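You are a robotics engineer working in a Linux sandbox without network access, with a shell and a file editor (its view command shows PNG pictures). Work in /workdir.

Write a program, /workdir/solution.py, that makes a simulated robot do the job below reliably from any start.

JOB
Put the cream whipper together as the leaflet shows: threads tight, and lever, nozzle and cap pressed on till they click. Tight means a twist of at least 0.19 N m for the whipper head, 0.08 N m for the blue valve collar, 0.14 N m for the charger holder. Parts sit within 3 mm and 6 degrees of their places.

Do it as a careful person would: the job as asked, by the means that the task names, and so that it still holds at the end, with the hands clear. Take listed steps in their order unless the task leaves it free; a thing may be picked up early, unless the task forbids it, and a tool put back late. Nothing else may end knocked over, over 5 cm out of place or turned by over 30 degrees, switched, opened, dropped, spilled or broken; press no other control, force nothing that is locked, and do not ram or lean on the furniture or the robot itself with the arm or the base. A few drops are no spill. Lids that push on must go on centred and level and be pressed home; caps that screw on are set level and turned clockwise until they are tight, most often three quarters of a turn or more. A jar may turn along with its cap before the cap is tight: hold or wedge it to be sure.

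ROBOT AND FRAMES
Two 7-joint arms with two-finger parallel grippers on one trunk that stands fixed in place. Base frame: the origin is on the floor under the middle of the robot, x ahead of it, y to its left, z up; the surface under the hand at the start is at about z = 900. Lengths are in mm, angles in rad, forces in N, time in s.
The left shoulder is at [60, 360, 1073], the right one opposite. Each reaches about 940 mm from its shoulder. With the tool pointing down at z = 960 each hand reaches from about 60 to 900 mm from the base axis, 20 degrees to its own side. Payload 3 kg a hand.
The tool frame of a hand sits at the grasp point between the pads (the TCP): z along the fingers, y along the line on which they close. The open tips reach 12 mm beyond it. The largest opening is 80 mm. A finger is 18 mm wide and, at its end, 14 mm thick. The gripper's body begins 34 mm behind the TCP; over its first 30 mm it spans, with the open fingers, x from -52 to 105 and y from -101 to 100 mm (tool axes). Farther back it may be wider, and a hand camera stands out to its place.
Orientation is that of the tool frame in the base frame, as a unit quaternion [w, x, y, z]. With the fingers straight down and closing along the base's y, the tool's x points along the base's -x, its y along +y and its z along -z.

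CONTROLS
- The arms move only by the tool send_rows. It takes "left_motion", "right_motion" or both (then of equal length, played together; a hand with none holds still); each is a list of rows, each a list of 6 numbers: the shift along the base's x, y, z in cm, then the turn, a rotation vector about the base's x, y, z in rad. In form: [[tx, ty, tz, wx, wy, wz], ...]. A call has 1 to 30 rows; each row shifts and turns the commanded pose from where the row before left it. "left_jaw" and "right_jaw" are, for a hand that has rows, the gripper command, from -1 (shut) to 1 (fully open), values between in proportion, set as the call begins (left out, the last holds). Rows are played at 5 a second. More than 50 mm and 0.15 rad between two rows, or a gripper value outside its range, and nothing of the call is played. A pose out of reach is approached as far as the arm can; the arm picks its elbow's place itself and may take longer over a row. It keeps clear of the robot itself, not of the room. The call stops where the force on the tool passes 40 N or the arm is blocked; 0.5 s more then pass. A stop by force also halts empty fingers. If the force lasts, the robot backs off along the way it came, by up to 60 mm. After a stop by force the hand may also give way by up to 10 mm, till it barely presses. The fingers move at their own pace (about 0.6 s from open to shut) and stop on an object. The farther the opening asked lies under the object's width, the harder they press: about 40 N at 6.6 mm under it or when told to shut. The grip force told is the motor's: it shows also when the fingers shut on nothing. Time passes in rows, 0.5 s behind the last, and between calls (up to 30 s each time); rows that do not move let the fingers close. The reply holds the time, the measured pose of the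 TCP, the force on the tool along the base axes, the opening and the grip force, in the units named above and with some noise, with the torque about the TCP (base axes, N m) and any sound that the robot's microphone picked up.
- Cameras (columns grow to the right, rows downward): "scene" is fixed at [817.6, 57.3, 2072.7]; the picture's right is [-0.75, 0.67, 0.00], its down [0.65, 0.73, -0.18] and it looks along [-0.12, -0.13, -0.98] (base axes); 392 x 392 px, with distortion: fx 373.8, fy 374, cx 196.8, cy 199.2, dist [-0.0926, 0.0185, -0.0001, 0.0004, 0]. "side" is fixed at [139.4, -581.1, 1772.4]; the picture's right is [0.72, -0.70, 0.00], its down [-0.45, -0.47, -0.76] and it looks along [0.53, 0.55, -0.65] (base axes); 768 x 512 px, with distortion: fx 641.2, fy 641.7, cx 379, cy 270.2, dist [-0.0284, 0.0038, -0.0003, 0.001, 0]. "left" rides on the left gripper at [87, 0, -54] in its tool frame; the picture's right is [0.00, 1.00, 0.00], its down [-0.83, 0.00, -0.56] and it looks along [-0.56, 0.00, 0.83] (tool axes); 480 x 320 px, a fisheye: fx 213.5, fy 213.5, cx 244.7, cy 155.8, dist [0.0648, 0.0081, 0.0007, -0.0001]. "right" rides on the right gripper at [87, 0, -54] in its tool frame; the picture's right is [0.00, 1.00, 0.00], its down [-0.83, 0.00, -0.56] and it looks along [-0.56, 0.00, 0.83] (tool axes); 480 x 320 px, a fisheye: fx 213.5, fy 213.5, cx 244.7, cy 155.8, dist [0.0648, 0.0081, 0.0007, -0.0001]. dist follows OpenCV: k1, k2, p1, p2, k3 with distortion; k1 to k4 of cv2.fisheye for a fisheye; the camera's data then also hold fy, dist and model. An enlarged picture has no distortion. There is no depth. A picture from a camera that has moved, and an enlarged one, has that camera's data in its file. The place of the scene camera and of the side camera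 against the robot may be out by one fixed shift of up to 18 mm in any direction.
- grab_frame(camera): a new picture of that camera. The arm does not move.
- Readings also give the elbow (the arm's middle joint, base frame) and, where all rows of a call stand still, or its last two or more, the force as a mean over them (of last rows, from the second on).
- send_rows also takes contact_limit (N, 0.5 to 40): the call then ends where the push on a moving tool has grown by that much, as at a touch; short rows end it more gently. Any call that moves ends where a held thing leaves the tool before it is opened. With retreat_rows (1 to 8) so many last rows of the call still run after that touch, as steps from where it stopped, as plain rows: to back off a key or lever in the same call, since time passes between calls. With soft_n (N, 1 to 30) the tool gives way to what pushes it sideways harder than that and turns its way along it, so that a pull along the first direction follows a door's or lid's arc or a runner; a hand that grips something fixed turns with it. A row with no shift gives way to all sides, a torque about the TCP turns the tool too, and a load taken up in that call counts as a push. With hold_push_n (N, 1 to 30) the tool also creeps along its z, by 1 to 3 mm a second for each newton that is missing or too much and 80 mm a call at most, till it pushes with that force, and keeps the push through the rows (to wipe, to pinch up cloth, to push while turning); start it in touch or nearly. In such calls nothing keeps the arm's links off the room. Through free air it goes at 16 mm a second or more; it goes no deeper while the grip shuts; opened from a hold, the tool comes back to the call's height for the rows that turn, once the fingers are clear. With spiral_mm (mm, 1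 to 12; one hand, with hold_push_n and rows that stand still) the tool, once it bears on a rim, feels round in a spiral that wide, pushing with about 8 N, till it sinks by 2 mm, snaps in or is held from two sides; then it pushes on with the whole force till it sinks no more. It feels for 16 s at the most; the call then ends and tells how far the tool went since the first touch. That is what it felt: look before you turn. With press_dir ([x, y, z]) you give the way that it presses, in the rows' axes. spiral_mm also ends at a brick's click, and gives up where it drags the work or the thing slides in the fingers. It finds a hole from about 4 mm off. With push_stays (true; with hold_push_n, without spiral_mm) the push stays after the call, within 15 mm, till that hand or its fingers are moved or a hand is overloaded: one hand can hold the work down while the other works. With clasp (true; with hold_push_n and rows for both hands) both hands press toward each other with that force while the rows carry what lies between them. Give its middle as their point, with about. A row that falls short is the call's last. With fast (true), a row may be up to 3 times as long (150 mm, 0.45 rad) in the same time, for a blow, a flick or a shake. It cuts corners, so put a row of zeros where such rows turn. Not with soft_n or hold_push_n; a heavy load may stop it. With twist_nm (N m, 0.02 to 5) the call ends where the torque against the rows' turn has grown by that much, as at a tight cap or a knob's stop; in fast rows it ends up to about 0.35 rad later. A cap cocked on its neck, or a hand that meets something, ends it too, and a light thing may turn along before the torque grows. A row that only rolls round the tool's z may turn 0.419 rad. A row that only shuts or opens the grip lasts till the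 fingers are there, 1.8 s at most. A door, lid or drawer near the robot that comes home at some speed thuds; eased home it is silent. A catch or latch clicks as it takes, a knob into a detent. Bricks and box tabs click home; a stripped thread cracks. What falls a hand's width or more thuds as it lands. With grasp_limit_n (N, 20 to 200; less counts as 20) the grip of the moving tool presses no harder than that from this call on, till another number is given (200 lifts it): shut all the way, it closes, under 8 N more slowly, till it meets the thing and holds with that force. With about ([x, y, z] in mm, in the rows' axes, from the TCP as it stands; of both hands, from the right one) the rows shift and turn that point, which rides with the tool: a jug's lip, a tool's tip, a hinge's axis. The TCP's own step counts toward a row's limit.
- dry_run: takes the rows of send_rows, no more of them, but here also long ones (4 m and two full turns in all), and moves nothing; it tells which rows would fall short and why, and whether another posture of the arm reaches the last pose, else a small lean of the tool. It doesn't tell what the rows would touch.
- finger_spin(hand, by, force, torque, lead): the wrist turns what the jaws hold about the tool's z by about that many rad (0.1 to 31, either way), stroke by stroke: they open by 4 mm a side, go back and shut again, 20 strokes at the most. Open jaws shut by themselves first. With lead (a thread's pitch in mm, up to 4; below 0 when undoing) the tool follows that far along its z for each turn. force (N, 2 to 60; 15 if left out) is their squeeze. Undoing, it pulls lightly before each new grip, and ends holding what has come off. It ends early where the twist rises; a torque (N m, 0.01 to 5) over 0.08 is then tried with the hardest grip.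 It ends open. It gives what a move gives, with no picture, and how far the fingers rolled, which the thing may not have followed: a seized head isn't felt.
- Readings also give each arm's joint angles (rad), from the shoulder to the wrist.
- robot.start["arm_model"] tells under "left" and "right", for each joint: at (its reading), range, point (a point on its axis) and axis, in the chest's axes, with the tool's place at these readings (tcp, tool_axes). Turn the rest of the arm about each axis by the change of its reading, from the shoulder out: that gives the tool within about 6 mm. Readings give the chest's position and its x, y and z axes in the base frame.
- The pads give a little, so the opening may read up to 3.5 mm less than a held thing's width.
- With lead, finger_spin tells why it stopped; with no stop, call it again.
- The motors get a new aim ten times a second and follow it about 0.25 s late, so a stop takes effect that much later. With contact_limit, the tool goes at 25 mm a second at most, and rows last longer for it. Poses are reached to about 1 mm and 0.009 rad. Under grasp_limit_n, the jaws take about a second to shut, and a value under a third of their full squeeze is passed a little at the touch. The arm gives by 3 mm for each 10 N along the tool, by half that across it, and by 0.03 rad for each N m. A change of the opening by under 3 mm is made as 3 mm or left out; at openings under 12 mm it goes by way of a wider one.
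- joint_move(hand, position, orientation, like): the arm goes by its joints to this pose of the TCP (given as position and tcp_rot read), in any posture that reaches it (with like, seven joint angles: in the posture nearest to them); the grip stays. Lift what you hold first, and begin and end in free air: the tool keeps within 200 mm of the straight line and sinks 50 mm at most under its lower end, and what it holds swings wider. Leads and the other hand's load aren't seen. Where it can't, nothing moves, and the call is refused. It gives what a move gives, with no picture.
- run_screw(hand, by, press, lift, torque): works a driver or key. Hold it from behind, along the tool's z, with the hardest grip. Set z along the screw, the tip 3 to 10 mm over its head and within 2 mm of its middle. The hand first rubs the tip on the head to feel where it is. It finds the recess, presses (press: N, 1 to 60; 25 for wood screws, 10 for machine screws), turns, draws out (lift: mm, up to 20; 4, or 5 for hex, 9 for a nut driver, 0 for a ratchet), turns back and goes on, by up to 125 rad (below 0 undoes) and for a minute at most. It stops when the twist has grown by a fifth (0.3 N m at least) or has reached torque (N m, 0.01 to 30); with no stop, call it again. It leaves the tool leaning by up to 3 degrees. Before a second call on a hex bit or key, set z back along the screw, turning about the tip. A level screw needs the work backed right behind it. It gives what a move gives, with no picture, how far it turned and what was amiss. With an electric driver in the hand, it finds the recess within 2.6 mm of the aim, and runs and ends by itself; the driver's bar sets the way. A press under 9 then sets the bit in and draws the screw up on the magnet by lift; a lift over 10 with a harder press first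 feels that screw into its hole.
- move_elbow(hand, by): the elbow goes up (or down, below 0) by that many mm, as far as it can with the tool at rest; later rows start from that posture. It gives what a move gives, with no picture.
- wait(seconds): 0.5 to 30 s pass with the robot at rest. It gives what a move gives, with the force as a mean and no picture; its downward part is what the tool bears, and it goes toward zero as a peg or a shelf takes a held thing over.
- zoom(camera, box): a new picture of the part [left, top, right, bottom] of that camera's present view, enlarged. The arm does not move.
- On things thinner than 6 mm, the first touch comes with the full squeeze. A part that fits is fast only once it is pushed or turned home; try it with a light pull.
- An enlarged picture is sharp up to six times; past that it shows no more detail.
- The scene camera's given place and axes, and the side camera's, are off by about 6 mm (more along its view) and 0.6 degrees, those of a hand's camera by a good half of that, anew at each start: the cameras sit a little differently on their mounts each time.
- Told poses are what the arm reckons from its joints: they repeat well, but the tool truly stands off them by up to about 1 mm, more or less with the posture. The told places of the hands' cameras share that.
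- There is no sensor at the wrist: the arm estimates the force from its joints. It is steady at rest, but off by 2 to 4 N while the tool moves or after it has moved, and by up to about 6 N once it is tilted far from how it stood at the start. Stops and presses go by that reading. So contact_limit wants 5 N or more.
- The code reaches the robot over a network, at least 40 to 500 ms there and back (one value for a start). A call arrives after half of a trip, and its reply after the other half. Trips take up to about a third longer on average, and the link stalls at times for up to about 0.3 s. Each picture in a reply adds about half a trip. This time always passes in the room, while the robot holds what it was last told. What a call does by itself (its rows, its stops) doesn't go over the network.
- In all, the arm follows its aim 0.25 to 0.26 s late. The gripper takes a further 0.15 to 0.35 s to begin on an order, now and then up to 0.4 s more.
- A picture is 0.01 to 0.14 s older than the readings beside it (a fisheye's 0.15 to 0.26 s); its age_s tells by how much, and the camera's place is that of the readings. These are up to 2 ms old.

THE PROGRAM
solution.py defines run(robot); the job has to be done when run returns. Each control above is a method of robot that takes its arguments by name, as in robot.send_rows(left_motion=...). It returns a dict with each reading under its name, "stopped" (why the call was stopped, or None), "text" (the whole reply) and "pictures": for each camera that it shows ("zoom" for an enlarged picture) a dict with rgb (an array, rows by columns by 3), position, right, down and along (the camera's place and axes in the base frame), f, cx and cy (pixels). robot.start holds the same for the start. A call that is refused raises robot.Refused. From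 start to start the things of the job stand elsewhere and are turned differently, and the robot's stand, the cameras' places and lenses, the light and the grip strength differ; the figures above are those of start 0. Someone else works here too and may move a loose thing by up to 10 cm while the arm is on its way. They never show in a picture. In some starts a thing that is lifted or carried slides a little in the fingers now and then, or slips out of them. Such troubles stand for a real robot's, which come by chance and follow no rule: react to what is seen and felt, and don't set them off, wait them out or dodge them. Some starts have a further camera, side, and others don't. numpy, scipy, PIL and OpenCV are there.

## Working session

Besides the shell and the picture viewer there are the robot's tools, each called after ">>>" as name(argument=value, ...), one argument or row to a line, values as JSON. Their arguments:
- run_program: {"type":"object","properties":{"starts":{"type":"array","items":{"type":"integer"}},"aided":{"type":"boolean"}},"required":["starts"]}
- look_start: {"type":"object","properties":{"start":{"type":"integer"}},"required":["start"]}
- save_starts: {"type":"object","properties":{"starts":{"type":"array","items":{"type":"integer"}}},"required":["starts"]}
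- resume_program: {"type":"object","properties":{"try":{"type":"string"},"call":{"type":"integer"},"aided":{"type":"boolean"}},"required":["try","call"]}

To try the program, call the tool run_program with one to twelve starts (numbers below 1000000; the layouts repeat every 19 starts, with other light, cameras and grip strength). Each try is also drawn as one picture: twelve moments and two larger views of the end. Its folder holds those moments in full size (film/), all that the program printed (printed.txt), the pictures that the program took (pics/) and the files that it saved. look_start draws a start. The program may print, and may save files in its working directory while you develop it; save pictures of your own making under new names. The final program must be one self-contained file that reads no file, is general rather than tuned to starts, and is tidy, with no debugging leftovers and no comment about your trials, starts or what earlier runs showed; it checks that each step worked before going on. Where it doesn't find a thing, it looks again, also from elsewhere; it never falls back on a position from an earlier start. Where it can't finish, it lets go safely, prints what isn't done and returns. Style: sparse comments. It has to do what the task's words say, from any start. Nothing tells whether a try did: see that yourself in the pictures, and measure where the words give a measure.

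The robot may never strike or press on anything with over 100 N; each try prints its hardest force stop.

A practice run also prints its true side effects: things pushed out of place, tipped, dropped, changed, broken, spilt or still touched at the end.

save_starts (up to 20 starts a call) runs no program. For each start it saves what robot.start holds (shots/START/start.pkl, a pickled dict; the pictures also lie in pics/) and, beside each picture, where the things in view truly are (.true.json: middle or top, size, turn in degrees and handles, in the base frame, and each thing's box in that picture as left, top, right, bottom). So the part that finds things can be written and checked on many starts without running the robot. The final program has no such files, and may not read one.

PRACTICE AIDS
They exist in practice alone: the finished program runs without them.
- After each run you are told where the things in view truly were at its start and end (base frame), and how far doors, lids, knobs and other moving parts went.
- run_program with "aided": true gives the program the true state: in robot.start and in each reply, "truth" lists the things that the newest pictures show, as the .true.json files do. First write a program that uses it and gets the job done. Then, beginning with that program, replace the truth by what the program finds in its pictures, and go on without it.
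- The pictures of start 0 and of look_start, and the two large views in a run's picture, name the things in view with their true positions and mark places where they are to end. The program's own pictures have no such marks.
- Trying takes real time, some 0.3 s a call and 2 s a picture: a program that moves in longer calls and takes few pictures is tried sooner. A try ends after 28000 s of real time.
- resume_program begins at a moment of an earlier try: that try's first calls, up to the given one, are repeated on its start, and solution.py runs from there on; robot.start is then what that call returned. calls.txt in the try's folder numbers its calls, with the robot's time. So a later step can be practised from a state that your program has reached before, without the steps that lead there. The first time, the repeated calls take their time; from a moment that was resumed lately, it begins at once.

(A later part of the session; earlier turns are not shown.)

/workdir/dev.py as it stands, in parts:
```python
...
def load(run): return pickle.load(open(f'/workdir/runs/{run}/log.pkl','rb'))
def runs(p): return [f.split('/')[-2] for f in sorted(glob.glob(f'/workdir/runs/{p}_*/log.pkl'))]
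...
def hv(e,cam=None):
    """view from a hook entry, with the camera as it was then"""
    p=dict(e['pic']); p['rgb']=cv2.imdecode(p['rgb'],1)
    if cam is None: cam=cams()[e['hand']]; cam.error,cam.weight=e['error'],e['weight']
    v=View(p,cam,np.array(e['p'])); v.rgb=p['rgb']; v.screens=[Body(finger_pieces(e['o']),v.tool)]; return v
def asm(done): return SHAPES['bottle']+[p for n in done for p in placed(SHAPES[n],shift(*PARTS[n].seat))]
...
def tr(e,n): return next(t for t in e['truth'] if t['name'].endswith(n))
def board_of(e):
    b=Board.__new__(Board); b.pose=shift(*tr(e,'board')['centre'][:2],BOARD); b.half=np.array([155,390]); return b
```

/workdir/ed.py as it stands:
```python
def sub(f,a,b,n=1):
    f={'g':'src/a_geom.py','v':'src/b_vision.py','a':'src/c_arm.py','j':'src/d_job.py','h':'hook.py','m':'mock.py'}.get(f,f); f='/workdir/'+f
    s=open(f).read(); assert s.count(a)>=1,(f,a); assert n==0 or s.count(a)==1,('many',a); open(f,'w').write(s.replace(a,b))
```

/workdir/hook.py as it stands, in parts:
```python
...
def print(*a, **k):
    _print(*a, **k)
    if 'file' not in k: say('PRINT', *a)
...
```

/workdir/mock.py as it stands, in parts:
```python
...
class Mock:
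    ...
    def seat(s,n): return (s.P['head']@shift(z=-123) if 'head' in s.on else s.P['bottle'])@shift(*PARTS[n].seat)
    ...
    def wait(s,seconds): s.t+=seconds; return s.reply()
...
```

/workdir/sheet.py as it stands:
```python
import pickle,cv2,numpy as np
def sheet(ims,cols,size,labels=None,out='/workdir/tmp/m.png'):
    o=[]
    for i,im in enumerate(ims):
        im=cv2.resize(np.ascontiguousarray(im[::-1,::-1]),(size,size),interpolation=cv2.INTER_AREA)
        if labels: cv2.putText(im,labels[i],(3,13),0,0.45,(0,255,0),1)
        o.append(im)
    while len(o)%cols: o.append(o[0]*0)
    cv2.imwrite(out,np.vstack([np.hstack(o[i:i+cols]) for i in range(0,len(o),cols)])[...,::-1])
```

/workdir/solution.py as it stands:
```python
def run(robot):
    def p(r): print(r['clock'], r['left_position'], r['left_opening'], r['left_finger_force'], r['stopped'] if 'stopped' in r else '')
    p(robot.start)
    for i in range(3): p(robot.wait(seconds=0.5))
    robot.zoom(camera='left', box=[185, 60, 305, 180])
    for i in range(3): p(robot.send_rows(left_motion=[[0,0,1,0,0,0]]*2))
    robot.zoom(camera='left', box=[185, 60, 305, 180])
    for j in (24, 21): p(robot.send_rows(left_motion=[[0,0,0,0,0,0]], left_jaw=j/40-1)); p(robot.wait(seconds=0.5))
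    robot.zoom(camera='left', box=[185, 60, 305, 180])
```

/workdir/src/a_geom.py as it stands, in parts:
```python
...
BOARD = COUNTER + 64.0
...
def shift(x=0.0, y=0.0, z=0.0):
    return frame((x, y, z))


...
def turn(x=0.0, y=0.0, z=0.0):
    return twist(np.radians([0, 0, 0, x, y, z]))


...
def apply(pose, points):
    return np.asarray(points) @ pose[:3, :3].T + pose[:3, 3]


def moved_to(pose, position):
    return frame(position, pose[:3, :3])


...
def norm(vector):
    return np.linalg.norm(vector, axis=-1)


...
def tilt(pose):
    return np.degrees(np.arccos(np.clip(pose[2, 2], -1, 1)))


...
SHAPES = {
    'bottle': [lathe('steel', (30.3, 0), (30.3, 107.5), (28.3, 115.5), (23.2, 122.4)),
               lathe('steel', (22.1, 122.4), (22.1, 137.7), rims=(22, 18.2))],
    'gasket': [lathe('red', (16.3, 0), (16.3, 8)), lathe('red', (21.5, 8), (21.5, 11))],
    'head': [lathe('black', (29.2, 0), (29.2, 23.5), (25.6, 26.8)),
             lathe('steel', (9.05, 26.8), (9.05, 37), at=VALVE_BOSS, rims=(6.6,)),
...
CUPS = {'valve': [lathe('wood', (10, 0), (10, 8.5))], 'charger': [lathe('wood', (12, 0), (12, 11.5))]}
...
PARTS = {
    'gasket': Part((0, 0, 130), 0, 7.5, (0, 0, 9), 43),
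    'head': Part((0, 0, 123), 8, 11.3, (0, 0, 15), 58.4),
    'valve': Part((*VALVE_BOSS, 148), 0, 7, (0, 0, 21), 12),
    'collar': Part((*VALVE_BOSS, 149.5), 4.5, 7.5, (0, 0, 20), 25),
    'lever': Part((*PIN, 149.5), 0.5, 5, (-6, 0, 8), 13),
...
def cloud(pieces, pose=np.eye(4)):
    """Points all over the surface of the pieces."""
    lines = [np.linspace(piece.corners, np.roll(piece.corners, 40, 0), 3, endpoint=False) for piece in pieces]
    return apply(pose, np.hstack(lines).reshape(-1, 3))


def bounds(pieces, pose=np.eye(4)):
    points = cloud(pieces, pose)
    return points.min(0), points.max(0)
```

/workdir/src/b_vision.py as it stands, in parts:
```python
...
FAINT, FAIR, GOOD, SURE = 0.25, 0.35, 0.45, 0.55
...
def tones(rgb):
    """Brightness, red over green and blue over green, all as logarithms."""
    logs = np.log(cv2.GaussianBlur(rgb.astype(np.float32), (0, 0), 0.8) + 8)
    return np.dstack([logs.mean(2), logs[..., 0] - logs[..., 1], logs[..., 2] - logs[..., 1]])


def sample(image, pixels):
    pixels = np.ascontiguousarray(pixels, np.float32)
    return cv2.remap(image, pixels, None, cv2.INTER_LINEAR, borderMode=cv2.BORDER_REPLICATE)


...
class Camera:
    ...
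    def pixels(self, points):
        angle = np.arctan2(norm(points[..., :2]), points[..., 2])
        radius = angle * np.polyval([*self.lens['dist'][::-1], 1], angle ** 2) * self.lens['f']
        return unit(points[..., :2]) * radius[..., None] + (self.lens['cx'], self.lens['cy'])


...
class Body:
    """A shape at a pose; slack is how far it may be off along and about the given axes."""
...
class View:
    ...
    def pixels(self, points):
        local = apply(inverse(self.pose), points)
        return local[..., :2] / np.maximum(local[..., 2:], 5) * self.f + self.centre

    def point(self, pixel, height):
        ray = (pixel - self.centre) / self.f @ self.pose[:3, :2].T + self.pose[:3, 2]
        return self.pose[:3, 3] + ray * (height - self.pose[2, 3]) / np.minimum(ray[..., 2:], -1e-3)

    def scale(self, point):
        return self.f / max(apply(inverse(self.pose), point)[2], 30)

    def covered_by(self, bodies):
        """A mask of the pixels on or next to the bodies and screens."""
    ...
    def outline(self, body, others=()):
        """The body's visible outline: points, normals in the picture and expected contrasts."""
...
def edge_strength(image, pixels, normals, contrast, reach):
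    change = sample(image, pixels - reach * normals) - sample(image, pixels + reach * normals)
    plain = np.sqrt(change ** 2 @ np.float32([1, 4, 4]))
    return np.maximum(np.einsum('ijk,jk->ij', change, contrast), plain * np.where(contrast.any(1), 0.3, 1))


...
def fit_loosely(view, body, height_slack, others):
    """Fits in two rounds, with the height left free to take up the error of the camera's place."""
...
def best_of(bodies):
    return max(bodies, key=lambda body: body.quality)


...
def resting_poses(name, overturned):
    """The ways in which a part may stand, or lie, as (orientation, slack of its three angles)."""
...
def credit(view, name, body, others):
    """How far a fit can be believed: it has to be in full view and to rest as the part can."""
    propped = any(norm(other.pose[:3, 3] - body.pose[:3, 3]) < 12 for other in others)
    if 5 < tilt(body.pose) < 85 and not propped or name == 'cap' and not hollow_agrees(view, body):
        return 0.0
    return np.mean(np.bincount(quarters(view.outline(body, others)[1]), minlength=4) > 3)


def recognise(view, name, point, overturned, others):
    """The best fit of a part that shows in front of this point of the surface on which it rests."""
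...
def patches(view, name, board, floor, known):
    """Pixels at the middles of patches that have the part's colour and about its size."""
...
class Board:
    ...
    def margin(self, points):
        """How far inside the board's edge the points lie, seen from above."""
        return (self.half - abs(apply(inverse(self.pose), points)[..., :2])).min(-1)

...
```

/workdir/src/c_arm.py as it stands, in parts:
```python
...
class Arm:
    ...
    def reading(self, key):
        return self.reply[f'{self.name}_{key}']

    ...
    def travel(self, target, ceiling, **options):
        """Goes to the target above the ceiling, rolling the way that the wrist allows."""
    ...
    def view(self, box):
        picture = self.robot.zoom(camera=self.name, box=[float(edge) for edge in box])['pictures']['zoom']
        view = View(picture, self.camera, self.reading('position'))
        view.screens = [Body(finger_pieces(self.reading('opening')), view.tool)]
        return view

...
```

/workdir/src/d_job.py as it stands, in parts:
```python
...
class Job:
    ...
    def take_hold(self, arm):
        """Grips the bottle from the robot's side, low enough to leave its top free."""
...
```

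```bash
cd /workdir; cat tmp/t_survey.py; cat > tmp/t_out.py <<'E'
from dev import *
def standout(v,b,others,thr,reach=2.5):
    p,n,c=v.outline(b,others)
    if len(p)<12: return 0
    s=edge_strength(cv2.GaussianBlur(v.tones,(0,0),1.5),v.pixels(p)[None],n,c,reach*v.scale(p.mean(0)))[0]
    return np.mean(s>thr)
rows=[]
for r in (runs('014')+runs('016'))[int(sys.argv[1])::2]:
    L=load(r); wide=None
    for i,e in enumerate(L):
        if 'scan' not in e['tag']: continue
        if e['box'][0]==95: wide=hv(e); we=e; continue
        if e['clock']<30 and r.startswith('014'): continue
        v=hv(e); board=board_of(L[-1])
        known=[Body(asm(e['done']),e['whipper'])] if e['whipper'] is not None else []
        for n in ['charger']+([e['n']] if e['n']!='charger' and e['clock']>30 and r.startswith('016') else []):
          for floor in (BOARD,COUNTER):
            for px in patches(wide,n,board,floor,known):
                pt=wide.point(px,floor)
                if (abs(v.pixels(pt)-240)>60).any(): continue
                b=recognise(v,n,pt,True,known)
                if b.quality<0.3: continue
                c=apply(b.pose,np.mean(bounds(SHAPES[n]),0)); t=tr(e,n)
                ok=norm(c-t['centre'])<12 and t['tilt']>20
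                near=min(e['truth'],key=lambda t:norm(c[:2]-t['centre'][:2]))
                print('TRUE ' if ok else 'false',n,r,e['clock'],floor,'q%.2f'%b.quality,*['%.2f'%standout(v,b,known,t) for t in(.2,.3,.4)],near['name'] if norm(c[:2]-near['centre'][:2])<60 else '',flush=True)
E
export PYTHONPATH=.:$PYTHONPATH OMP_NUM_THREADS=1 OPENBLAS_NUM_THREADS=1; (timeout 560 python tmp/t_out.py 0 > tmp/o0.txt & timeout 560 python tmp/t_out.py 1 > tmp/o1.txt; wait); cat tmp/o0.txt tmp/o1.txt | sort -k1,1 -k6,6r | awk '$1=="TRUE" || n++<45'
```

```text
from dev import *
R=runs('013')+runs('014')
for r in R[int(sys.argv[1])::2]:
    L=load(r); L0=[e for e in L if 'survey' in e['tag'] and 'find' not in e['tag']]
    bd=board_of(L[-1]); loose={}; out=[]; false=[]
    idx=[i for i,e in enumerate(L0) if e['box'][0]==95 and e['box'][2]==395]+[len(L0)]
    for a,b in zip(idx,idx[1:]):
        wide=hv(L0[a]); V=[hv(e) for e in L0[a+1:b]]
        for n in AREAS:
            if n in loose: continue
            found=[]
            for p in patches(wide,n,bd,BOARD,list(loose.values())):
                pt=wide.point(p,BOARD); v=min(V,key=lambda v:abs(v.pixels(pt)-240).max())
                if abs(v.pixels(pt)-240).max()>190: v=wide
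                f=recognise(v,n,pt,False,list(loose.values())); found.append(f)
                f.ok=norm(apply(f.pose,np.mean(bounds(SHAPES[n]),0))[:2]-tr(L0[-1],n)['centre'][:2])<12
                if not f.ok and f.quality>.3: false.append('%s %.2f'%(n,f.quality))
            if found and best_of(found).quality>(GOOD if n in('bottle','head','valve') else SURE):
                loose[n]=best_of(found); out.append('%s%s %.2f'%(n[:3],'' if loose[n].ok else '!!!',loose[n].quality))
    print(r,*out,'MISSING',[n for n in AREAS if n not in loose],'false',false)
TRUE  cap 016_start59 844.2 964.0 q1.00 1.00 1.00 1.00 red nozzle cap
TRUE  cap 016_start59 873.6 964.0 q1.00 1.00 1.00 1.00 red nozzle cap
TRUE  cap 016_start62 853.1 964.0 q1.00 1.00 1.00 1.00 red nozzle cap
TRUE  cap 016_start63 926.2 964.0 q1.00 1.00 1.00 1.00 red nozzle cap
TRUE  nozzle 016_start62 725.8 964.0 q0.99 1.00 1.00 1.00 white nozzle
TRUE  nozzle 016_start70 856.7 964.0 q0.98 1.00 1.00 1.00 white nozzle
TRUE  cap 016_start62 819.6 964.0 q0.97 1.00 1.00 1.00 red nozzle cap
TRUE  cap 016_start63 884.7 964.0 q0.97 1.00 1.00 1.00 red nozzle cap
TRUE  cap 016_start63 897.0 964.0 q0.97 1.00 1.00 1.00 red nozzle cap
TRUE  collar 016_start67 358.3 964.0 q0.96 1.00 1.00 1.00 blue valve collar
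TRUE  holder 016_start59 645.8 964.0 q0.95 1.00 0.90 0.88 charger holder
TRUE  collar 016_start59 354.0 964.0 q0.94 1.00 1.00 1.00 blue valve collar
TRUE  holder 016_start67 691.8 964.0 q0.94 1.00 0.88 0.86 charger holder
TRUE  holder 016_start67 691.8 964.0 q0.94 1.00 0.88 0.86 charger holder
TRUE  holder 016_start67 691.8 964.0 q0.92 0.99 0.88 0.86 charger holder
TRUE  holder 016_start67 691.8 964.0 q0.92 0.99 0.88 0.86 charger holder
TRUE  collar 016_start63 288.9 964.0 q0.91 1.00 1.00 1.00 blue valve collar
TRUE  holder 016_start63 680.5 964.0 q0.83 0.99 0.85 0.73 charger holder
TRUE  holder 016_start63 555.8 964.0 q0.81 1.00 0.85 0.72 charger holder
TRUE  charger 014_start42 225.6 964.0 q0.75 0.80 0.67 0.57 cream charger
TRUE  charger 014_start46 160.3 964.0 q0.73 0.67 0.63 0.60 cream charger
TRUE  charger 016_start65 472.3 964.0 q0.71 0.87 0.76 0.60 cream charger
TRUE  valve 016_start61 258.7 964.0 q0.71 1.00 1.00 1.00 brass valve
TRUE  valve 016_start61 299.1 964.0 q0.70 1.00 0.99 0.97 brass valve
TRUE  valve 016_start61 281.7 964.0 q0.69 1.00 0.99 0.97 brass valve
TRUE  valve 016_start61 287.6 964.0 q0.69 1.00 0.99 0.95 brass valve
TRUE  valve 016_start61 264.6 964.0 q0.68 1.00 1.00 0.97 brass valve
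TRUE  valve 016_start61 276.1 964.0 q0.67 1.00 1.00 0.97 brass valve
TRUE  valve 016_start67 269.9 964.0 q0.67 1.00 1.00 1.00 brass valve
TRUE  valve 016_start61 293.3 964.0 q0.66 1.00 0.99 0.97 brass valve
TRUE  valve 016_start57 226.9 964.0 q0.65 0.92 0.88 0.88 brass valve
TRUE  valve 016_start61 304.6 964.0 q0.64 1.00 0.97 0.92 brass valve
TRUE  valve 016_start61 270.3 964.0 q0.63 1.00 0.99 0.97 brass valve
TRUE  charger 014_start56 206.5 964.0 q0.61 0.92 0.73 0.65 cream charger
TRUE  charger 014_start56 193.6 964.0 q0.55 0.87 0.85 0.72 cream charger
TRUE  charger 016_start70 578.8 964.0 q0.55 0.89 0.78 0.61 cream charger
TRUE  charger 016_start70 586.4 964.0 q0.54 0.80 0.67 0.60 cream charger
TRUE  charger 016_start70 626.6 964.0 q0.54 0.84 0.83 0.81 cream charger
TRUE  charger 014_start46 167.0 964.0 q0.46 0.88 0.84 0.72 cream charger
false gasket 016_start59 85.0 964.0 q1.00 1.00 1.00 1.00 red gasket
false gasket 016_start86 40.2 964.0 q0.98 1.00 1.00 1.00 red gasket
false charger 016_start65 12.4 964.0 q0.78 0.74 0.54 0.42 cream charger
false charger 016_start59 13.4 964.0 q0.75 0.48 0.31 0.28 cream charger
false charger 016_start70 11.8 964.0 q0.73 0.76 0.44 0.32 cream charger
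false charger 016_start58 16.2 964.0 q0.72 0.60 0.40 0.35 cream charger
false charger 016_start61 12.6 964.0 q0.72 0.74 0.52 0.35 cream charger
false charger 016_start62 12.8 964.0 q0.72 0.67 0.58 0.47 cream charger
false charger 016_start75 14.1 964.0 q0.68 0.69 0.51 0.40 cream charger
false charger 016_start57 12.2 964.0 q0.67 0.49 0.42 0.36 cream charger
false charger 016_start63 10.8 964.0 q0.65 0.67 0.52 0.42 cream charger
false charger 016_start86 12.0 964.0 q0.64 0.74 0.57 0.46 cream charger
false cap 016_start70 929.4 964.0 q0.63 1.00 1.00 1.00 red nozzle cap
false charger 016_start67 15.6 964.0 q0.57 0.49 0.38 0.35 cream charger
false charger 016_start70 586.4 900.0 q0.56 0.73 0.71 0.68 
false charger 016_start57 522.3 900.0 q0.52 0.83 0.70 0.60 
false charger 016_start70 586.4 900.0 q0.52 0.72 0.67 0.64 
false charger 016_start57 522.3 900.0 q0.51 0.58 0.53 0.51 
false charger 016_start57 662.9 900.0 q0.51 0.82 0.69 0.62 
false charger 016_start57 522.3 900.0 q0.50 0.75 0.70 0.61 
false charger 016_start75 14.1 964.0 q0.50 0.57 0.46 0.45 
false charger 016_start57 522.3 900.0 q0.49 0.51 0.39 0.32 
false valve 016_start62 305.8 964.0 q0.49 0.63 0.63 0.61 brass valve
false charger 016_start57 599.3 900.0 q0.48 0.49 0.43 0.31 
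false charger 016_start57 615.4 900.0 q0.48 0.64 0.56 0.51 lid
false charger 016_start57 498.9 900.0 q0.47 0.52 0.43 0.35 
false charger 016_start86 12.0 964.0 q0.47 0.67 0.55 0.44 charger holder
false gasket 016_start62 124.4 900.0 q0.47 0.96 0.95 0.93 dial
false gasket 016_start62 95.3 900.0 q0.47 0.95 0.89 0.86 dial
false valve 016_start70 293.5 964.0 q0.47 0.63 0.63 0.62 brass valve
false charger 016_start57 579.4 900.0 q0.46 0.63 0.59 0.56 dial
false charger 016_start57 644.0 900.0 q0.46 0.58 0.55 0.51 
false charger 016_start58 16.2 964.0 q0.46 0.49 0.45 0.44 
false charger 016_start57 2.2 900.0 q0.45 0.81 0.76 0.61 dial
false charger 016_start57 2.2 964.0 q0.45 0.75 0.56 0.47 dial
false charger 016_start57 513.2 900.0 q0.45 0.77 0.70 0.64 dial
false charger 016_start57 522.3 900.0 q0.45 0.18 0.09 0.05 
false charger 016_start57 579.4 900.0 q0.45 0.67 0.51 0.40 
false charger 016_start57 662.9 900.0 q0.45 0.67 0.57 0.48 
false charger 016_start57 682.6 964.0 q0.45 0.58 0.40 0.33 
false charger 016_start58 2.3 900.0 q0.45 0.48 0.38 0.33 
false charger 016_start59 2.5 900.0 q0.45 0.49 0.41 0.38 
false charger 016_start57 522.3 900.0 q0.44 0.15 0.05 0.01 
false charger 016_start67 15.6 964.0 q0.44 0.49 0.46 0.45 charger holder
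false charger 016_start57 662.9 900.0 q0.43 0.62 0.53 0.44 
```

```bash
cd /workdir && cat > tmp/t_out.py <<'E'
from dev import *
def cmask(view,colour,board):
    rows, columns = np.mgrid[:view.size[1], :view.size[0]]
    ground = view.point(np.dstack([columns, rows]), BOARD)
    on_board = board.margin(ground) > 15
    light, red, blue = np.moveaxis(cv2.GaussianBlur(view.tones, (0, 0), 0.8), 2, 0)
    wood = np.median(view.tones[on_board & (red - blue > 0.25)], axis=0) if on_board.any() else WOOD
    grey = (red - blue < wood[1] - wood[2] - 0.22) & (red - blue > -0.35)
    black = (light < wood[0] - 0.7) & (red - blue < wood[1] - wood[2] - 0.1) & (red - blue > -0.35)
    return {'red': red - wood[1] > 0.45,
            'blue': red - blue < -0.35,
            'brass': (blue < wood[2] - 0.3) & (red - wood[1] < 0.4),
            'black': black,
            'white': grey & ~black,
            'steel': grey & (on_board | ~black)}[colour]
def fill(v,b,others,mask):
    p,n,c=v.outline(b,others)
    if len(p)<12: return 0,0
    u=v.pixels(p); k=3*v.scale(p.mean(0))
    return sample(mask.astype(np.float32),np.array([u-k*n,u+k*n])).mean(1)
for r in (runs('014')+runs('016'))[int(sys.argv[1])::2]:
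    L=load(r); wide=None
    for i,e in enumerate(L):
        if 'scan' not in e['tag']: continue
        if e['box'][0]==95: wide=hv(e); we=e; continue
        if e['clock']<30 and r.startswith('014'): continue
        v=hv(e); board=board_of(L[-1]); board.half=board.half+8
        known=[Body(asm(e['done']),e['whipper'])] if e['whipper'] is not None else []
        for n in ['charger']+([e['n']] if e['n']!='charger' and e['clock']>30 and r.startswith('016') else []):
          for floor in (BOARD,COUNTER):
            for px in patches(wide,n,board,floor,known):
                pt=wide.point(px,floor)
                if (abs(v.pixels(pt)-240)>60).any(): continue
                b=recognise(v,n,pt,True,known)
                if b.quality<0.3 or tilt(b.pose)<60: continue
                c=apply(b.pose,np.mean(bounds(SHAPES[n]),0)); t=tr(e,n)
                ok=norm(c-t['centre'])<12 and t['tilt']>20
                near=min(e['truth'],key=lambda t:norm(c[:2]-t['centre'][:2]))
                f=fill(v,b,known,cmask(v,SHAPES[n][0].colour,board))
                print('TRUE ' if ok else 'false',n,r,e['clock'],floor,'S%.2f'%((b.quality+f[0]-f[1])/2),'q%.2f'%b.quality,'in %.2f out %.2f'%tuple(f),near['name'] if norm(c[:2]-near['centre'][:2])<60 else '',flush=True)
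E
export PYTHONPATH=.:$PYTHONPATH OMP_NUM_THREADS=1 OPENBLAS_NUM_THREADS=1; (timeout 560 python tmp/t_out.py 0 > tmp/o0.txt & timeout 560 python tmp/t_out.py 1 > tmp/o1.txt; wait); cat tmp/o0.txt tmp/o1.txt | grep TRUE | sort -k6,6 | head -16;  cat tmp/o0.txt tmp/o1.txt | grep false | sort -k6,6r | head -14
```

```text
TRUE  charger 014_start46 167.0 964.0 S0.63 q0.46 in 0.81 out 0.02 cream charger
TRUE  charger 016_start70 586.4 964.0 S0.63 q0.53 in 0.78 out 0.04 cream charger
TRUE  charger 014_start42 225.6 964.0 S0.67 q0.75 in 0.64 out 0.04 cream charger
TRUE  charger 014_start46 160.3 964.0 S0.67 q0.73 in 0.66 out 0.04 cream charger
TRUE  charger 016_start70 626.6 964.0 S0.67 q0.55 in 0.83 out 0.04 cream charger
TRUE  charger 014_start56 193.6 964.0 S0.69 q0.55 in 0.86 out 0.03 cream charger
TRUE  charger 014_start56 206.5 964.0 S0.70 q0.61 in 0.82 out 0.04 cream charger
TRUE  charger 016_start70 578.8 964.0 S0.70 q0.56 in 0.86 out 0.03 cream charger
TRUE  holder 016_start63 680.5 964.0 S0.75 q0.84 in 0.66 out 0.00 charger holder
TRUE  valve 016_start57 226.9 964.0 S0.76 q0.65 in 0.86 out 0.00 brass valve
TRUE  charger 016_start65 472.3 964.0 S0.77 q0.71 in 0.86 out 0.04 cream charger
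TRUE  collar 016_start63 288.9 964.0 S0.80 q0.91 in 0.70 out 0.00 blue valve collar
TRUE  valve 016_start61 270.3 964.0 S0.81 q0.63 in 0.98 out 0.00 brass valve
TRUE  valve 016_start61 304.6 964.0 S0.82 q0.64 in 0.99 out 0.00 brass valve
TRUE  valve 016_start61 276.1 964.0 S0.83 q0.67 in 1.00 out 0.00 brass valve
TRUE  valve 016_start61 293.3 964.0 S0.83 q0.66 in 0.99 out 0.00 brass valve
false gasket 016_start59 85.0 964.0 S1.00 q1.00 in 1.00 out 0.00 red gasket
false gasket 016_start86 40.2 964.0 S0.99 q0.98 in 1.00 out 0.00 red gasket
false cap 016_start70 929.4 964.0 S0.82 q0.63 in 1.00 out 0.00 red nozzle cap
false gasket 016_start62 124.4 900.0 S0.71 q0.47 in 1.00 out 0.05 dial
false gasket 016_start62 95.3 900.0 S0.68 q0.47 in 1.00 out 0.10 dial
false valve 016_start62 305.8 964.0 S0.56 q0.49 in 0.63 out 0.00 brass valve
false valve 016_start70 293.5 964.0 S0.55 q0.47 in 0.63 out 0.00 brass valve
false charger 016_start59 13.4 964.0 S0.54 q0.44 in 0.64 out 0.00 white nozzle
false collar 016_start62 361.0 964.0 S0.51 q0.39 in 0.63 out 0.00 blue valve collar
false charger 014_start46 239.3 964.0 S0.49 q0.34 in 0.64 out 0.00 white nozzle
false charger 014_start46 245.2 964.0 S0.49 q0.36 in 0.63 out 0.01 white nozzle
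false nozzle 016_start62 725.8 964.0 S0.49 q0.60 in 1.00 out 0.63 
false charger 014_start38 188.6 964.0 S0.48 q0.34 in 0.61 out 0.00 white nozzle
false charger 014_start48 228.9 964.0 S0.48 q0.32 in 0.64 out 0.00 white nozzle
```

```bash
cd /workdir && grep -h "probe charger" runs/016_*/log.txt | awk '{printf "%s ", $9}'; echo; cat > tmp/e1.py <<'E'
from ed import sub
sub('v','''def patches(view, name, board, floor, known):
    """Pixels at the middles of patches that have the part's colour and about its size."""
    rows, columns = np.mgrid[:view.size[1], :view.size[0]]
    ground = view.point(np.dstack([columns, rows]), BOARD)
    on_board = board.margin(ground) > 5
    light''','''def colour_mask(view, name, board):
    """The pixels that have the part's colour, judged against the board's wood."""
    on_board = board.mask(view)
    light''')
sub('v','''    mask = {'red': red - wood[1] > 0.45,''','''    return {'red': red - wood[1] > 0.45,''')
sub('v','''    mask &= (on_board == (floor == BOARD)) & ~view.covered_by(known)
''','''

def colour_fill(view, name, body, board):
    """How well the part's colour fills the body's outline and stays within it."""
    points, normals, _ = view.outline(body)
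    pixels, reach = view.pixels(points), 3 * view.scale(body.pose[:3, 3]) * normals
    inside, outside = sample(np.float32(colour_mask(view, name, board)), [pixels - reach, pixels + reach])
    return np.mean(inside - outside)


def patches(view, name, board, floor, known):
    """Pixels at the middles of patches that have the part's colour and about its size."""
    mask = colour_mask(view, name, board) & (board.mask(view) == (floor == BOARD)) & ~view.covered_by(known)
''')
sub('v','''    def floor(self, points):''','''    def mask(self, view):
        rows, columns = np.mgrid[:view.size[1], :view.size[0]]
        return self.margin(view.point(np.dstack([columns, rows]), BOARD)) > 5

    def floor(self, points):''')
sub('v','''def recognise(view, name, point, overturned, others):
    """The best fit of a part that shows in front of this point of the surface on which it rests."""
    pixel, floor, bodies = view.pixels(point), point[2], []
    for pose, angles in resting_poses(name, overturned):
        low, high = bounds(SHAPES[name], pose)
        mirrors_wood = name in ('bottle', 'charger') and not overturned
        seen = low + (high - low) * (0.5, 0.5, 0.8 if mirrors_wood else 0.55)
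        pose = moved_to(pose, view.point(pixel, floor + seen[2] - low[2]) - seen)
        cup = [Body(CUPS[name], pose)] if name in CUPS and not overturned else []
        body = fit_loosely(view, Body(SHAPES[name], pose, (7, 7, 0, *angles)), 3, others + cup)
        lowest = min(cloud(body.pieces, body.pose), key=lambda corner: corner[2])
        landed = shift(*view.point(view.pixels(lowest), floor) - lowest) @ body.pose
        quality = body.quality * credit(view, name, body, others)
        bodies.append(Body(body.pieces, landed, (5, 5, 0.3 * overturned, *angles), quality=quality))
    return best_of(bodies)
''','''def recognise(view, name, point, overturned, board, others):
    """The best fit of a part that shows in front of this point of the surface on which it rests."""
    def settled(pose, angles):
        cup = [Body(CUPS[name], pose)] if name in CUPS and not overturned else []
        body = fit_loosely(view, Body(SHAPES[name], pose, (7, 7, 0, *angles)), 3, others + cup)
        lowest = min(cloud(body.pieces, body.pose), key=lambda corner: corner[2])
        landed = shift(*view.point(view.pixels(lowest), point[2]) - lowest) @ body.pose
        quality = body.quality * credit(view, name, body, others)
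        return Body(body.pieces, landed, (5, 5, 0.3 * overturned, *angles), quality=quality)

    def guess(pose):
        low, high = bounds(SHAPES[name], pose)
        mirrors_wood = name in ('bottle', 'charger') and not overturned
        seen = low + (high - low) * (0.5, 0.5, 0.8 if mirrors_wood else 0.55)
        return moved_to(pose, view.point(view.pixels(point), point[2] + seen[2] - low[2]) - seen)

    best = best_of([settled(guess(pose), angles) for pose, angles in resting_poses(name, overturned)])
    if abs(tilt(best.pose) - 90) < 5 and best.quality > FAINT:
        middle = np.mean(bounds(best.pieces, best.pose), axis=0)
        end_for_end = shift(*middle) @ turn(z=180) @ shift(*-middle) @ best.pose
        best = best_of([best, settled(end_for_end, (0.3, 0.3, 8))])
        if name == 'charger':
            best.quality = (best.quality + colour_fill(view, name, best, board)) / 2
    return best
''')
sub('j','''                found += [recognise(views[key], name, point, overturned, self.bodies() + self.cups)
''','''                found += [recognise(views[key], name, point, overturned, self.board, self.bodies() + self.cups)
''')
sub('a','''        if name == 'gasket':
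            return self.reading('finger_force') > 0.8
''','''        if name == 'gasket':
            # The soft ring's push on the fingers flickers, so a low reading is taken again.
            if self.reading('finger_force') <= 0.8:
                self.reply = self.robot.wait(seconds=0.5)
            return self.reading('finger_force') > 0.8
''')
sub('j','''            if name not in self.loose and self.holder and norm(near[:2] - self.seat(name)[:2, 3]) < 80:
''','''            if name not in self.loose:
''')
sub('j','''        if askew or norm(offset[:3, 3]) > PARTS[name].rest + 3:
''','''        if askew or norm(offset[:2, 3]) > 4 or offset[2, 3] > PARTS[name].entered:
''')
sub('j','''            del self.loose[name]
            self.worker.travel(''','''            del self.loose[name]
            self.take_hold(next(arm for arm in self.arms if arm is not self.worker))
            self.worker.travel(''')
E
export PYTHONPATH=.:$PYTHONPATH; python tmp/e1.py; cat mock.py
```

```text
t0 t0 t0 t0 t0 t0 t0 t0 t0 t0 
"""dev: kinematic mock with flat rendering. python mock.py START [drop_prob seed]"""
import sys,os,pickle,json,numpy as np,cv2
start=int(sys.argv[1]); PD=float(sys.argv[2]) if len(sys.argv)>2 else 0; rng=np.random.default_rng(start)
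os.makedirs(f'/workdir/tmp/m{start}',exist_ok=True); os.chdir(f'/workdir/tmp/m{start}'); cv2.setNumThreads(1)
exec(compile(open('/workdir/solution.py').read(),'/workdir/solution.py','exec'))
COL=dict(steel=(120,120,125),red=(200,40,35),black=(25,25,28),brass=(190,150,40),blue=(60,130,200),white=(235,235,235),wood=(190,155,110),finger=(30,30,30))
class Mock:
    class Refused(Exception): pass
    def __init__(s):
        s.start=pickle.load(open(f'/workdir/shots/{start%19}/start.pkl','rb'))
        b={4:(710,-160),5:(710,-160),13:(710,-160),14:(710,-160),10:(710,-10),8:(660,-160),18:(660,-110),0:(660,40),2:(660,-10),12:(660,-10),16:(660,-10)}.get(start%19,(660,-60)); s.b=np.array(eval(os.environ.get('B','b')))
        rel=dict(bottle=(0,0),gasket=(-60,150),valve=(-60,270),head=(70,155),collar=(70,280),lever=(-40,-140),charger=(85,-150),holder=(85,-240),nozzle=(-45,-240),cap=(15,-320))
        s.P={n:shift(*(s.b+r),964) for n,r in rel.items()}; s.cups={n:s.P[n] for n in CUPS}; s.on=['bottle']; s.snapped=set(); s.turned={n:0 for n in THREADS}
        s.T={h:pointing_down(s.start[h+'_position']) for h in('left','right')}; s.o=dict(left=80,right=80); s.g=dict(left=None,right=None); s.pen=dict(left=0,right=0); s.tz=dict(left=0,right=0)
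        s.e={h:rng.normal(0,1,6)*[2,2,4,.005,.005,.005] for h in s.T}; s.t=0; s.cam=Camera(s.start['pictures']['left']); s.start['truth']=s.truth(); s.warned=set(); s.roll={}
        s.A={h:Arm(s,h) for h in s.T}
    def truth(s): return [dict(name=n,centre=apply(p,np.mean(bounds(SHAPES[n]),0)),yaw=bearing(p[:3,0])-90,tilt=tilt(p),foot_top_z=[b[2] for b in bounds(SHAPES[n],p)]) for n,p in s.P.items()]
    def reply(s,stop=None,text=''):
        r=dict(stopped=stop,text='clock'+text,clock=s.t,truth=s.truth())
        for h,T in s.T.items():
            x,y,z,w=Rotation.from_matrix(T[:3,:3]).as_quat()
            r.update({h+'_position':list(T[:3,3]),h+'_tcp_rot':[w,x,y,z],h+'_force':[0,0,s.pen[h]*3.3],h+'_ft_torque':[0,0,s.tz[h]],h+'_opening':round(s.o[h],1),h+'_finger_force':30 if s.g[h] or s.o[h]==0 else 0})
        return r
    def warn(s,*a):
        if a[:3] not in s.warned: s.warned.add(a[:3]); print('WARN',*a,[f.name for f in traceback.extract_stack() if f.name in vars(Job)][-2:])
    def seat(s,n): return (s.P['head']@shift(z=-123) if 'head' in s.on else s.P['bottle'])@shift(*PARTS[n].seat)
    def land(s,n):
        c=s.P[n][:2,3]
        for i in range(99):
            R=turn(z=rng.uniform(0,360))@(turn(x=90) if n not in('gasket','head','lever') and rng.random()<.7 else np.eye(4)); xy=c+rng.normal(0,30+i,2)
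            on=(abs(xy-s.b-[25,0])<[155,390]).all(); lo,hi=bounds(SHAPES[n],R); s.P[n]=shift(*(xy-(lo+hi)[:2]/2),(964 if on else 900)-lo[2])@R; pts=cloud(SHAPES[n],s.P[n])
            if all(norm(pts[:,:2]-p[:2,3]).min()>32 for m,p in s.P.items() if m!=n) and all(clearance(T,hand_boxes(60),pts)>0 for T in s.T.values()) and (on or pts[:,0].max()<s.b[0]-130): break
        print('landed',n,s.P[n][:3,3],'tilt',tilt(s.P[n]),'dir %.0f'%bearing(s.P[n][:3,2]),'bottle',s.P['bottle'][:2,3])
    def jaw(s,h,w):
        T=s.T[h]; n=s.g[h]
        if n and w>(PARTS[n].width if n in PARTS else 60):
            s.g[h]=None; s.tz[h]=0; s.pen[h]=0
            if n not in s.on and 20<tilt(s.P[n])<130:
                c=apply(s.P[n],np.mean(bounds(SHAPES[n]),0)); R=turn(z=bearing(s.P[n][:3,2]))@turn(y=180 if n=='cap' and tilt(s.P[n])<70 else 90); lo,hi=bounds(SHAPES[n],R); s.P[n]=shift(*(c-(lo+hi)/2)[:2],964-lo[2])@R
            if n not in s.on and norm(s.P[n][:2,3]-s.seat(n)[:2,3])<3 and s.P[n][2,3]>1000: s.P[n]=moved_to(upright(s.P[n]),s.seat(n)[:3,3]+UP*(0 if n in s.snapped else PARTS[n].rest)); s.on.append(n)
        if not s.g[h]:
            old=s.o[h]; s.o[h]=w
            for n,p in [(n,s.P[n]) for n in list(SHAPES)[::-1]]:
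                l=apply(inverse(T),np.vstack([np.linspace(q.corners,np.roll(q.corners,40 if len(q.corners)>40 else 4,0),20).reshape(-1,3) for q in placed(SHAPES[n],p)])); l=l[(abs(l[:,0])<9)&(l[:,2]<11)&(l[:,2]>-10)&(abs(l[:,1])<old/2)]
                if len(l) and np.ptp(l[:,1])>w:
                    s.g[h]=n; s.o[h]=27 if n=='gasket' else np.ptp(l[:,1])-1; d=shift(*-T[:3,1]*(l[:,1].max()+l[:,1].min())/2)
                    for m in (s.on if n=='bottle' else [] if n in s.on else [n]): s.P[m]=d@s.P[m]
                    break
    def send_rows(s,contact_limit=None,spiral_mm=None,**k):
        h='left' if 'left_motion' in k else 'right'; rows=np.array(k[h+'_motion'])*[10,10,10,1,1,1]; assert 1<=len(rows)<=30; s.t+=.8+.2*len(rows); text=''
        for r in rows: assert norm(r[:3])<=50 and norm(r[3:])<=(.419 if norm(r[:3])<1 and norm(r[3:5])==0 and lean(s.T[h])<1 else .15),r
        if h+'_jaw' in k: s.jaw(h,k[h+'_jaw']*40+40)
        n=s.g[h]
        if spiral_mm: rows=[np.r_[s.seat(n)[:2,3]-s.P[n][:2,3],0,0,0,0],np.array([0,0,-20,0,0,0])]; contact_limit=9; print('spiral',n,rows[0][:2])
        for r0 in rows:
          m=int(norm(r0[:3])/(.3 if contact_limit else 15))+1
          for r in [r0/m]*m:
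            T=stepped(s.T[h],r); D=T@inverse(s.T[h]); hit=False
            if s.pen[h]>0 and norm(r[:2])==0: hit=True
            elif n and n!='bottle' and norm(r[3:])<.01 and r[2]<0:
                p=D@s.P[n]; d=norm(p[:2,3]-s.seat(n)[:2,3])
                hit=d<20 and p[2,3]>1000 and p[2,3]<s.seat(n)[2,3]+(5 if n=='gasket' else PARTS[n].rest if d<1.2 else PARTS[n].entered+3) or bounds(SHAPES[n],p)[0][2]<963.5<bounds(SHAPES[n],s.P[n])[0][2]
            elif not n and r[2]<0 and s.o[h]<23 and len(s.on)>1:
                m_=s.on[-1]; hit=norm(T[:2,3]-s.P[m_][:2,3])<9 and T[2,3]-12<bounds(SHAPES[m_],s.P[m_])[1][2]
            if hit:
                if contact_limit: return s.reply('the force on the tool changed by as much as was asked')
                s.pen[h]=max(0,s.pen[h]-r[2]); m_=n or s.on[-1]
                if s.pen[h]>5 and m_ in PUSH_FITS and m_ not in s.snapped: s.snapped.add(m_); text='\nheard: snap'; s.P[m_]=at_height(s.P[m_],s.seat(m_)[2,3])
                continue
            s.T[h]=T; s.pen[h]=0
            if n=='bottle' or n=='head' and n in s.on and 'bottle' not in s.g.values():
                for m_ in s.on: s.P[m_]=D@s.P[m_]
            elif n in s.on and n in THREADS:
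                a=min(-np.degrees(r[5]),THREADS[n].turns*360-s.turned[n]); s.turned[n]+=a; s.P[n]=s.P[n]@turn(z=-a)@shift(z=-a/360/THREADS[n].turns*PARTS[n].rest); s.tz[h]=.25*(s.turned[n]>=THREADS[n].turns*360)
            elif n:
                s.P[n]=D@s.P[n]
                if rng.random()<PD*norm(r[:3])/500: s.g[h]=None; s.o[h]=27*(n=='gasket'); s.land(n); return s.reply('the held thing left the tool')
            A=s.A[h]
            if A.stretch(T)>716: s.warn('reach',h,cur(),T[:3,3])
            if lean(T)<70 and abs(A.roll_of(T))>162: s.warn('roll',h,cur(),A.roll_of(T))
            if not contact_limit:
                B=hand_boxes(s.o[h]); o='left' if h=='right' else 'right'; oth=apply(s.T[o],box_points(hand_boxes(s.o[o])))
                if clearance(T,B,oth)<0: s.warn('hands',h,cur(),T[:3,3],clearance(T,B,oth),hand_yaw(T))
                for m_,p in s.P.items():
                    if m_!=n and norm(p[:3,3]-T[:3,3])<260 and clearance(T,B,cloud(SHAPES[m_],p)[::2])<-.5: s.warn('hit',m_,cur(),T[:3,3])
        return s.reply(None,text)
    def joint_move(s,hand,position,orientation,like): s.t+=4; s.T[hand]=frame(position,Rotation.from_quat([*orientation[1:],orientation[0]]).as_matrix()); return s.reply()
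    def wait(s,seconds): s.t+=seconds; return s.reply()
    def zoom(s,camera,box):
        s.t+=.5; told=s.T[camera]@MOUNT; C=told@twist(s.e[camera]); L=s.cam.lens; assert box[0]>=-1e-6 and box[1]>=-1e-6 and box[2]<=480.01 and box[3]<=320.01
        def ray(u):
            d=(np.array(u)-(L['cx'],L['cy']))/L['f']; th=norm(d)
            for i in range(9): th=norm(d)/(1+.0648*th**2+.0081*th**4)
            return unit(d)*np.tan(min(th,1.3))
        c=np.reshape(box,(2,2)).mean(0); R=np.array([ray(u) for u in((box[0],c[1]),(box[2],c[1]),(c[0],box[1]),(c[0],box[3]))]); f=480/np.ptp(R,axis=0).max(); cc=240-f*(R.min(0)+R.max(0))/2
        im=np.full((480,480,3),40,np.uint8)
        items=[q for n,p in s.P.items() for q in placed(SHAPES[n],p)]+[q for h in s.T for q in placed(finger_pieces(s.o[h]+1),s.T[h]@shift(z=-1))]
        items.sort(key=lambda q:q.corners[:,2].max()+(30 if q.colour=='black' and np.ptp(q.corners[:,2])>60 else 0)-(15 if q.colour=='steel' and 1100<q.corners[:,2].max()<1103 else 0))
        tiles=[Piece('wood',block((x,x+31),(y,y+39),(963,964))) for x in s.b[0]-130+31*np.arange(10) for y in s.b[1]-390+39*np.arange(20)] if not hasattr(s,'tiles') else s.tiles; s.tiles=tiles
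        for q in tiles+items:
            l=apply(inverse(C),q.corners)
            if l[:,2].min()<8: continue
            u=l[:,:2]/l[:,2:]*f+cc; cv2.fillConvexPoly(im,cv2.convexHull((u*16).astype(np.int32)),COL[q.colour],cv2.LINE_8,4)
            for r,at in q.rims: l=apply(inverse(C),circle(r,at)); cv2.fillConvexPoly(im,((l[:,:2]/l[:,2:]*f+cc)*16).astype(np.int32),(200,200,200) if r>20 else (70,70,70),cv2.LINE_8,4)
        if apply(inverse(s.P['cap']),C[:3,3])[2]<0:
            l=apply(inverse(C)@s.P['cap'],circle(6.5,(0,0,0)))
            if l[:,2].min()>8: cv2.fillConvexPoly(im,((l[:,:2]/l[:,2:]*f+cc)*16).astype(np.int32),(110,20,18),cv2.LINE_8,4)
        return dict(pictures=dict(zoom=dict(rgb=im,f=f,cx=cc[0],cy=cc[1],position=told[:3,3],right=told[:3,0],down=told[:3,1],along=told[:3,2])),truth=s.truth())
run(Mock())
```

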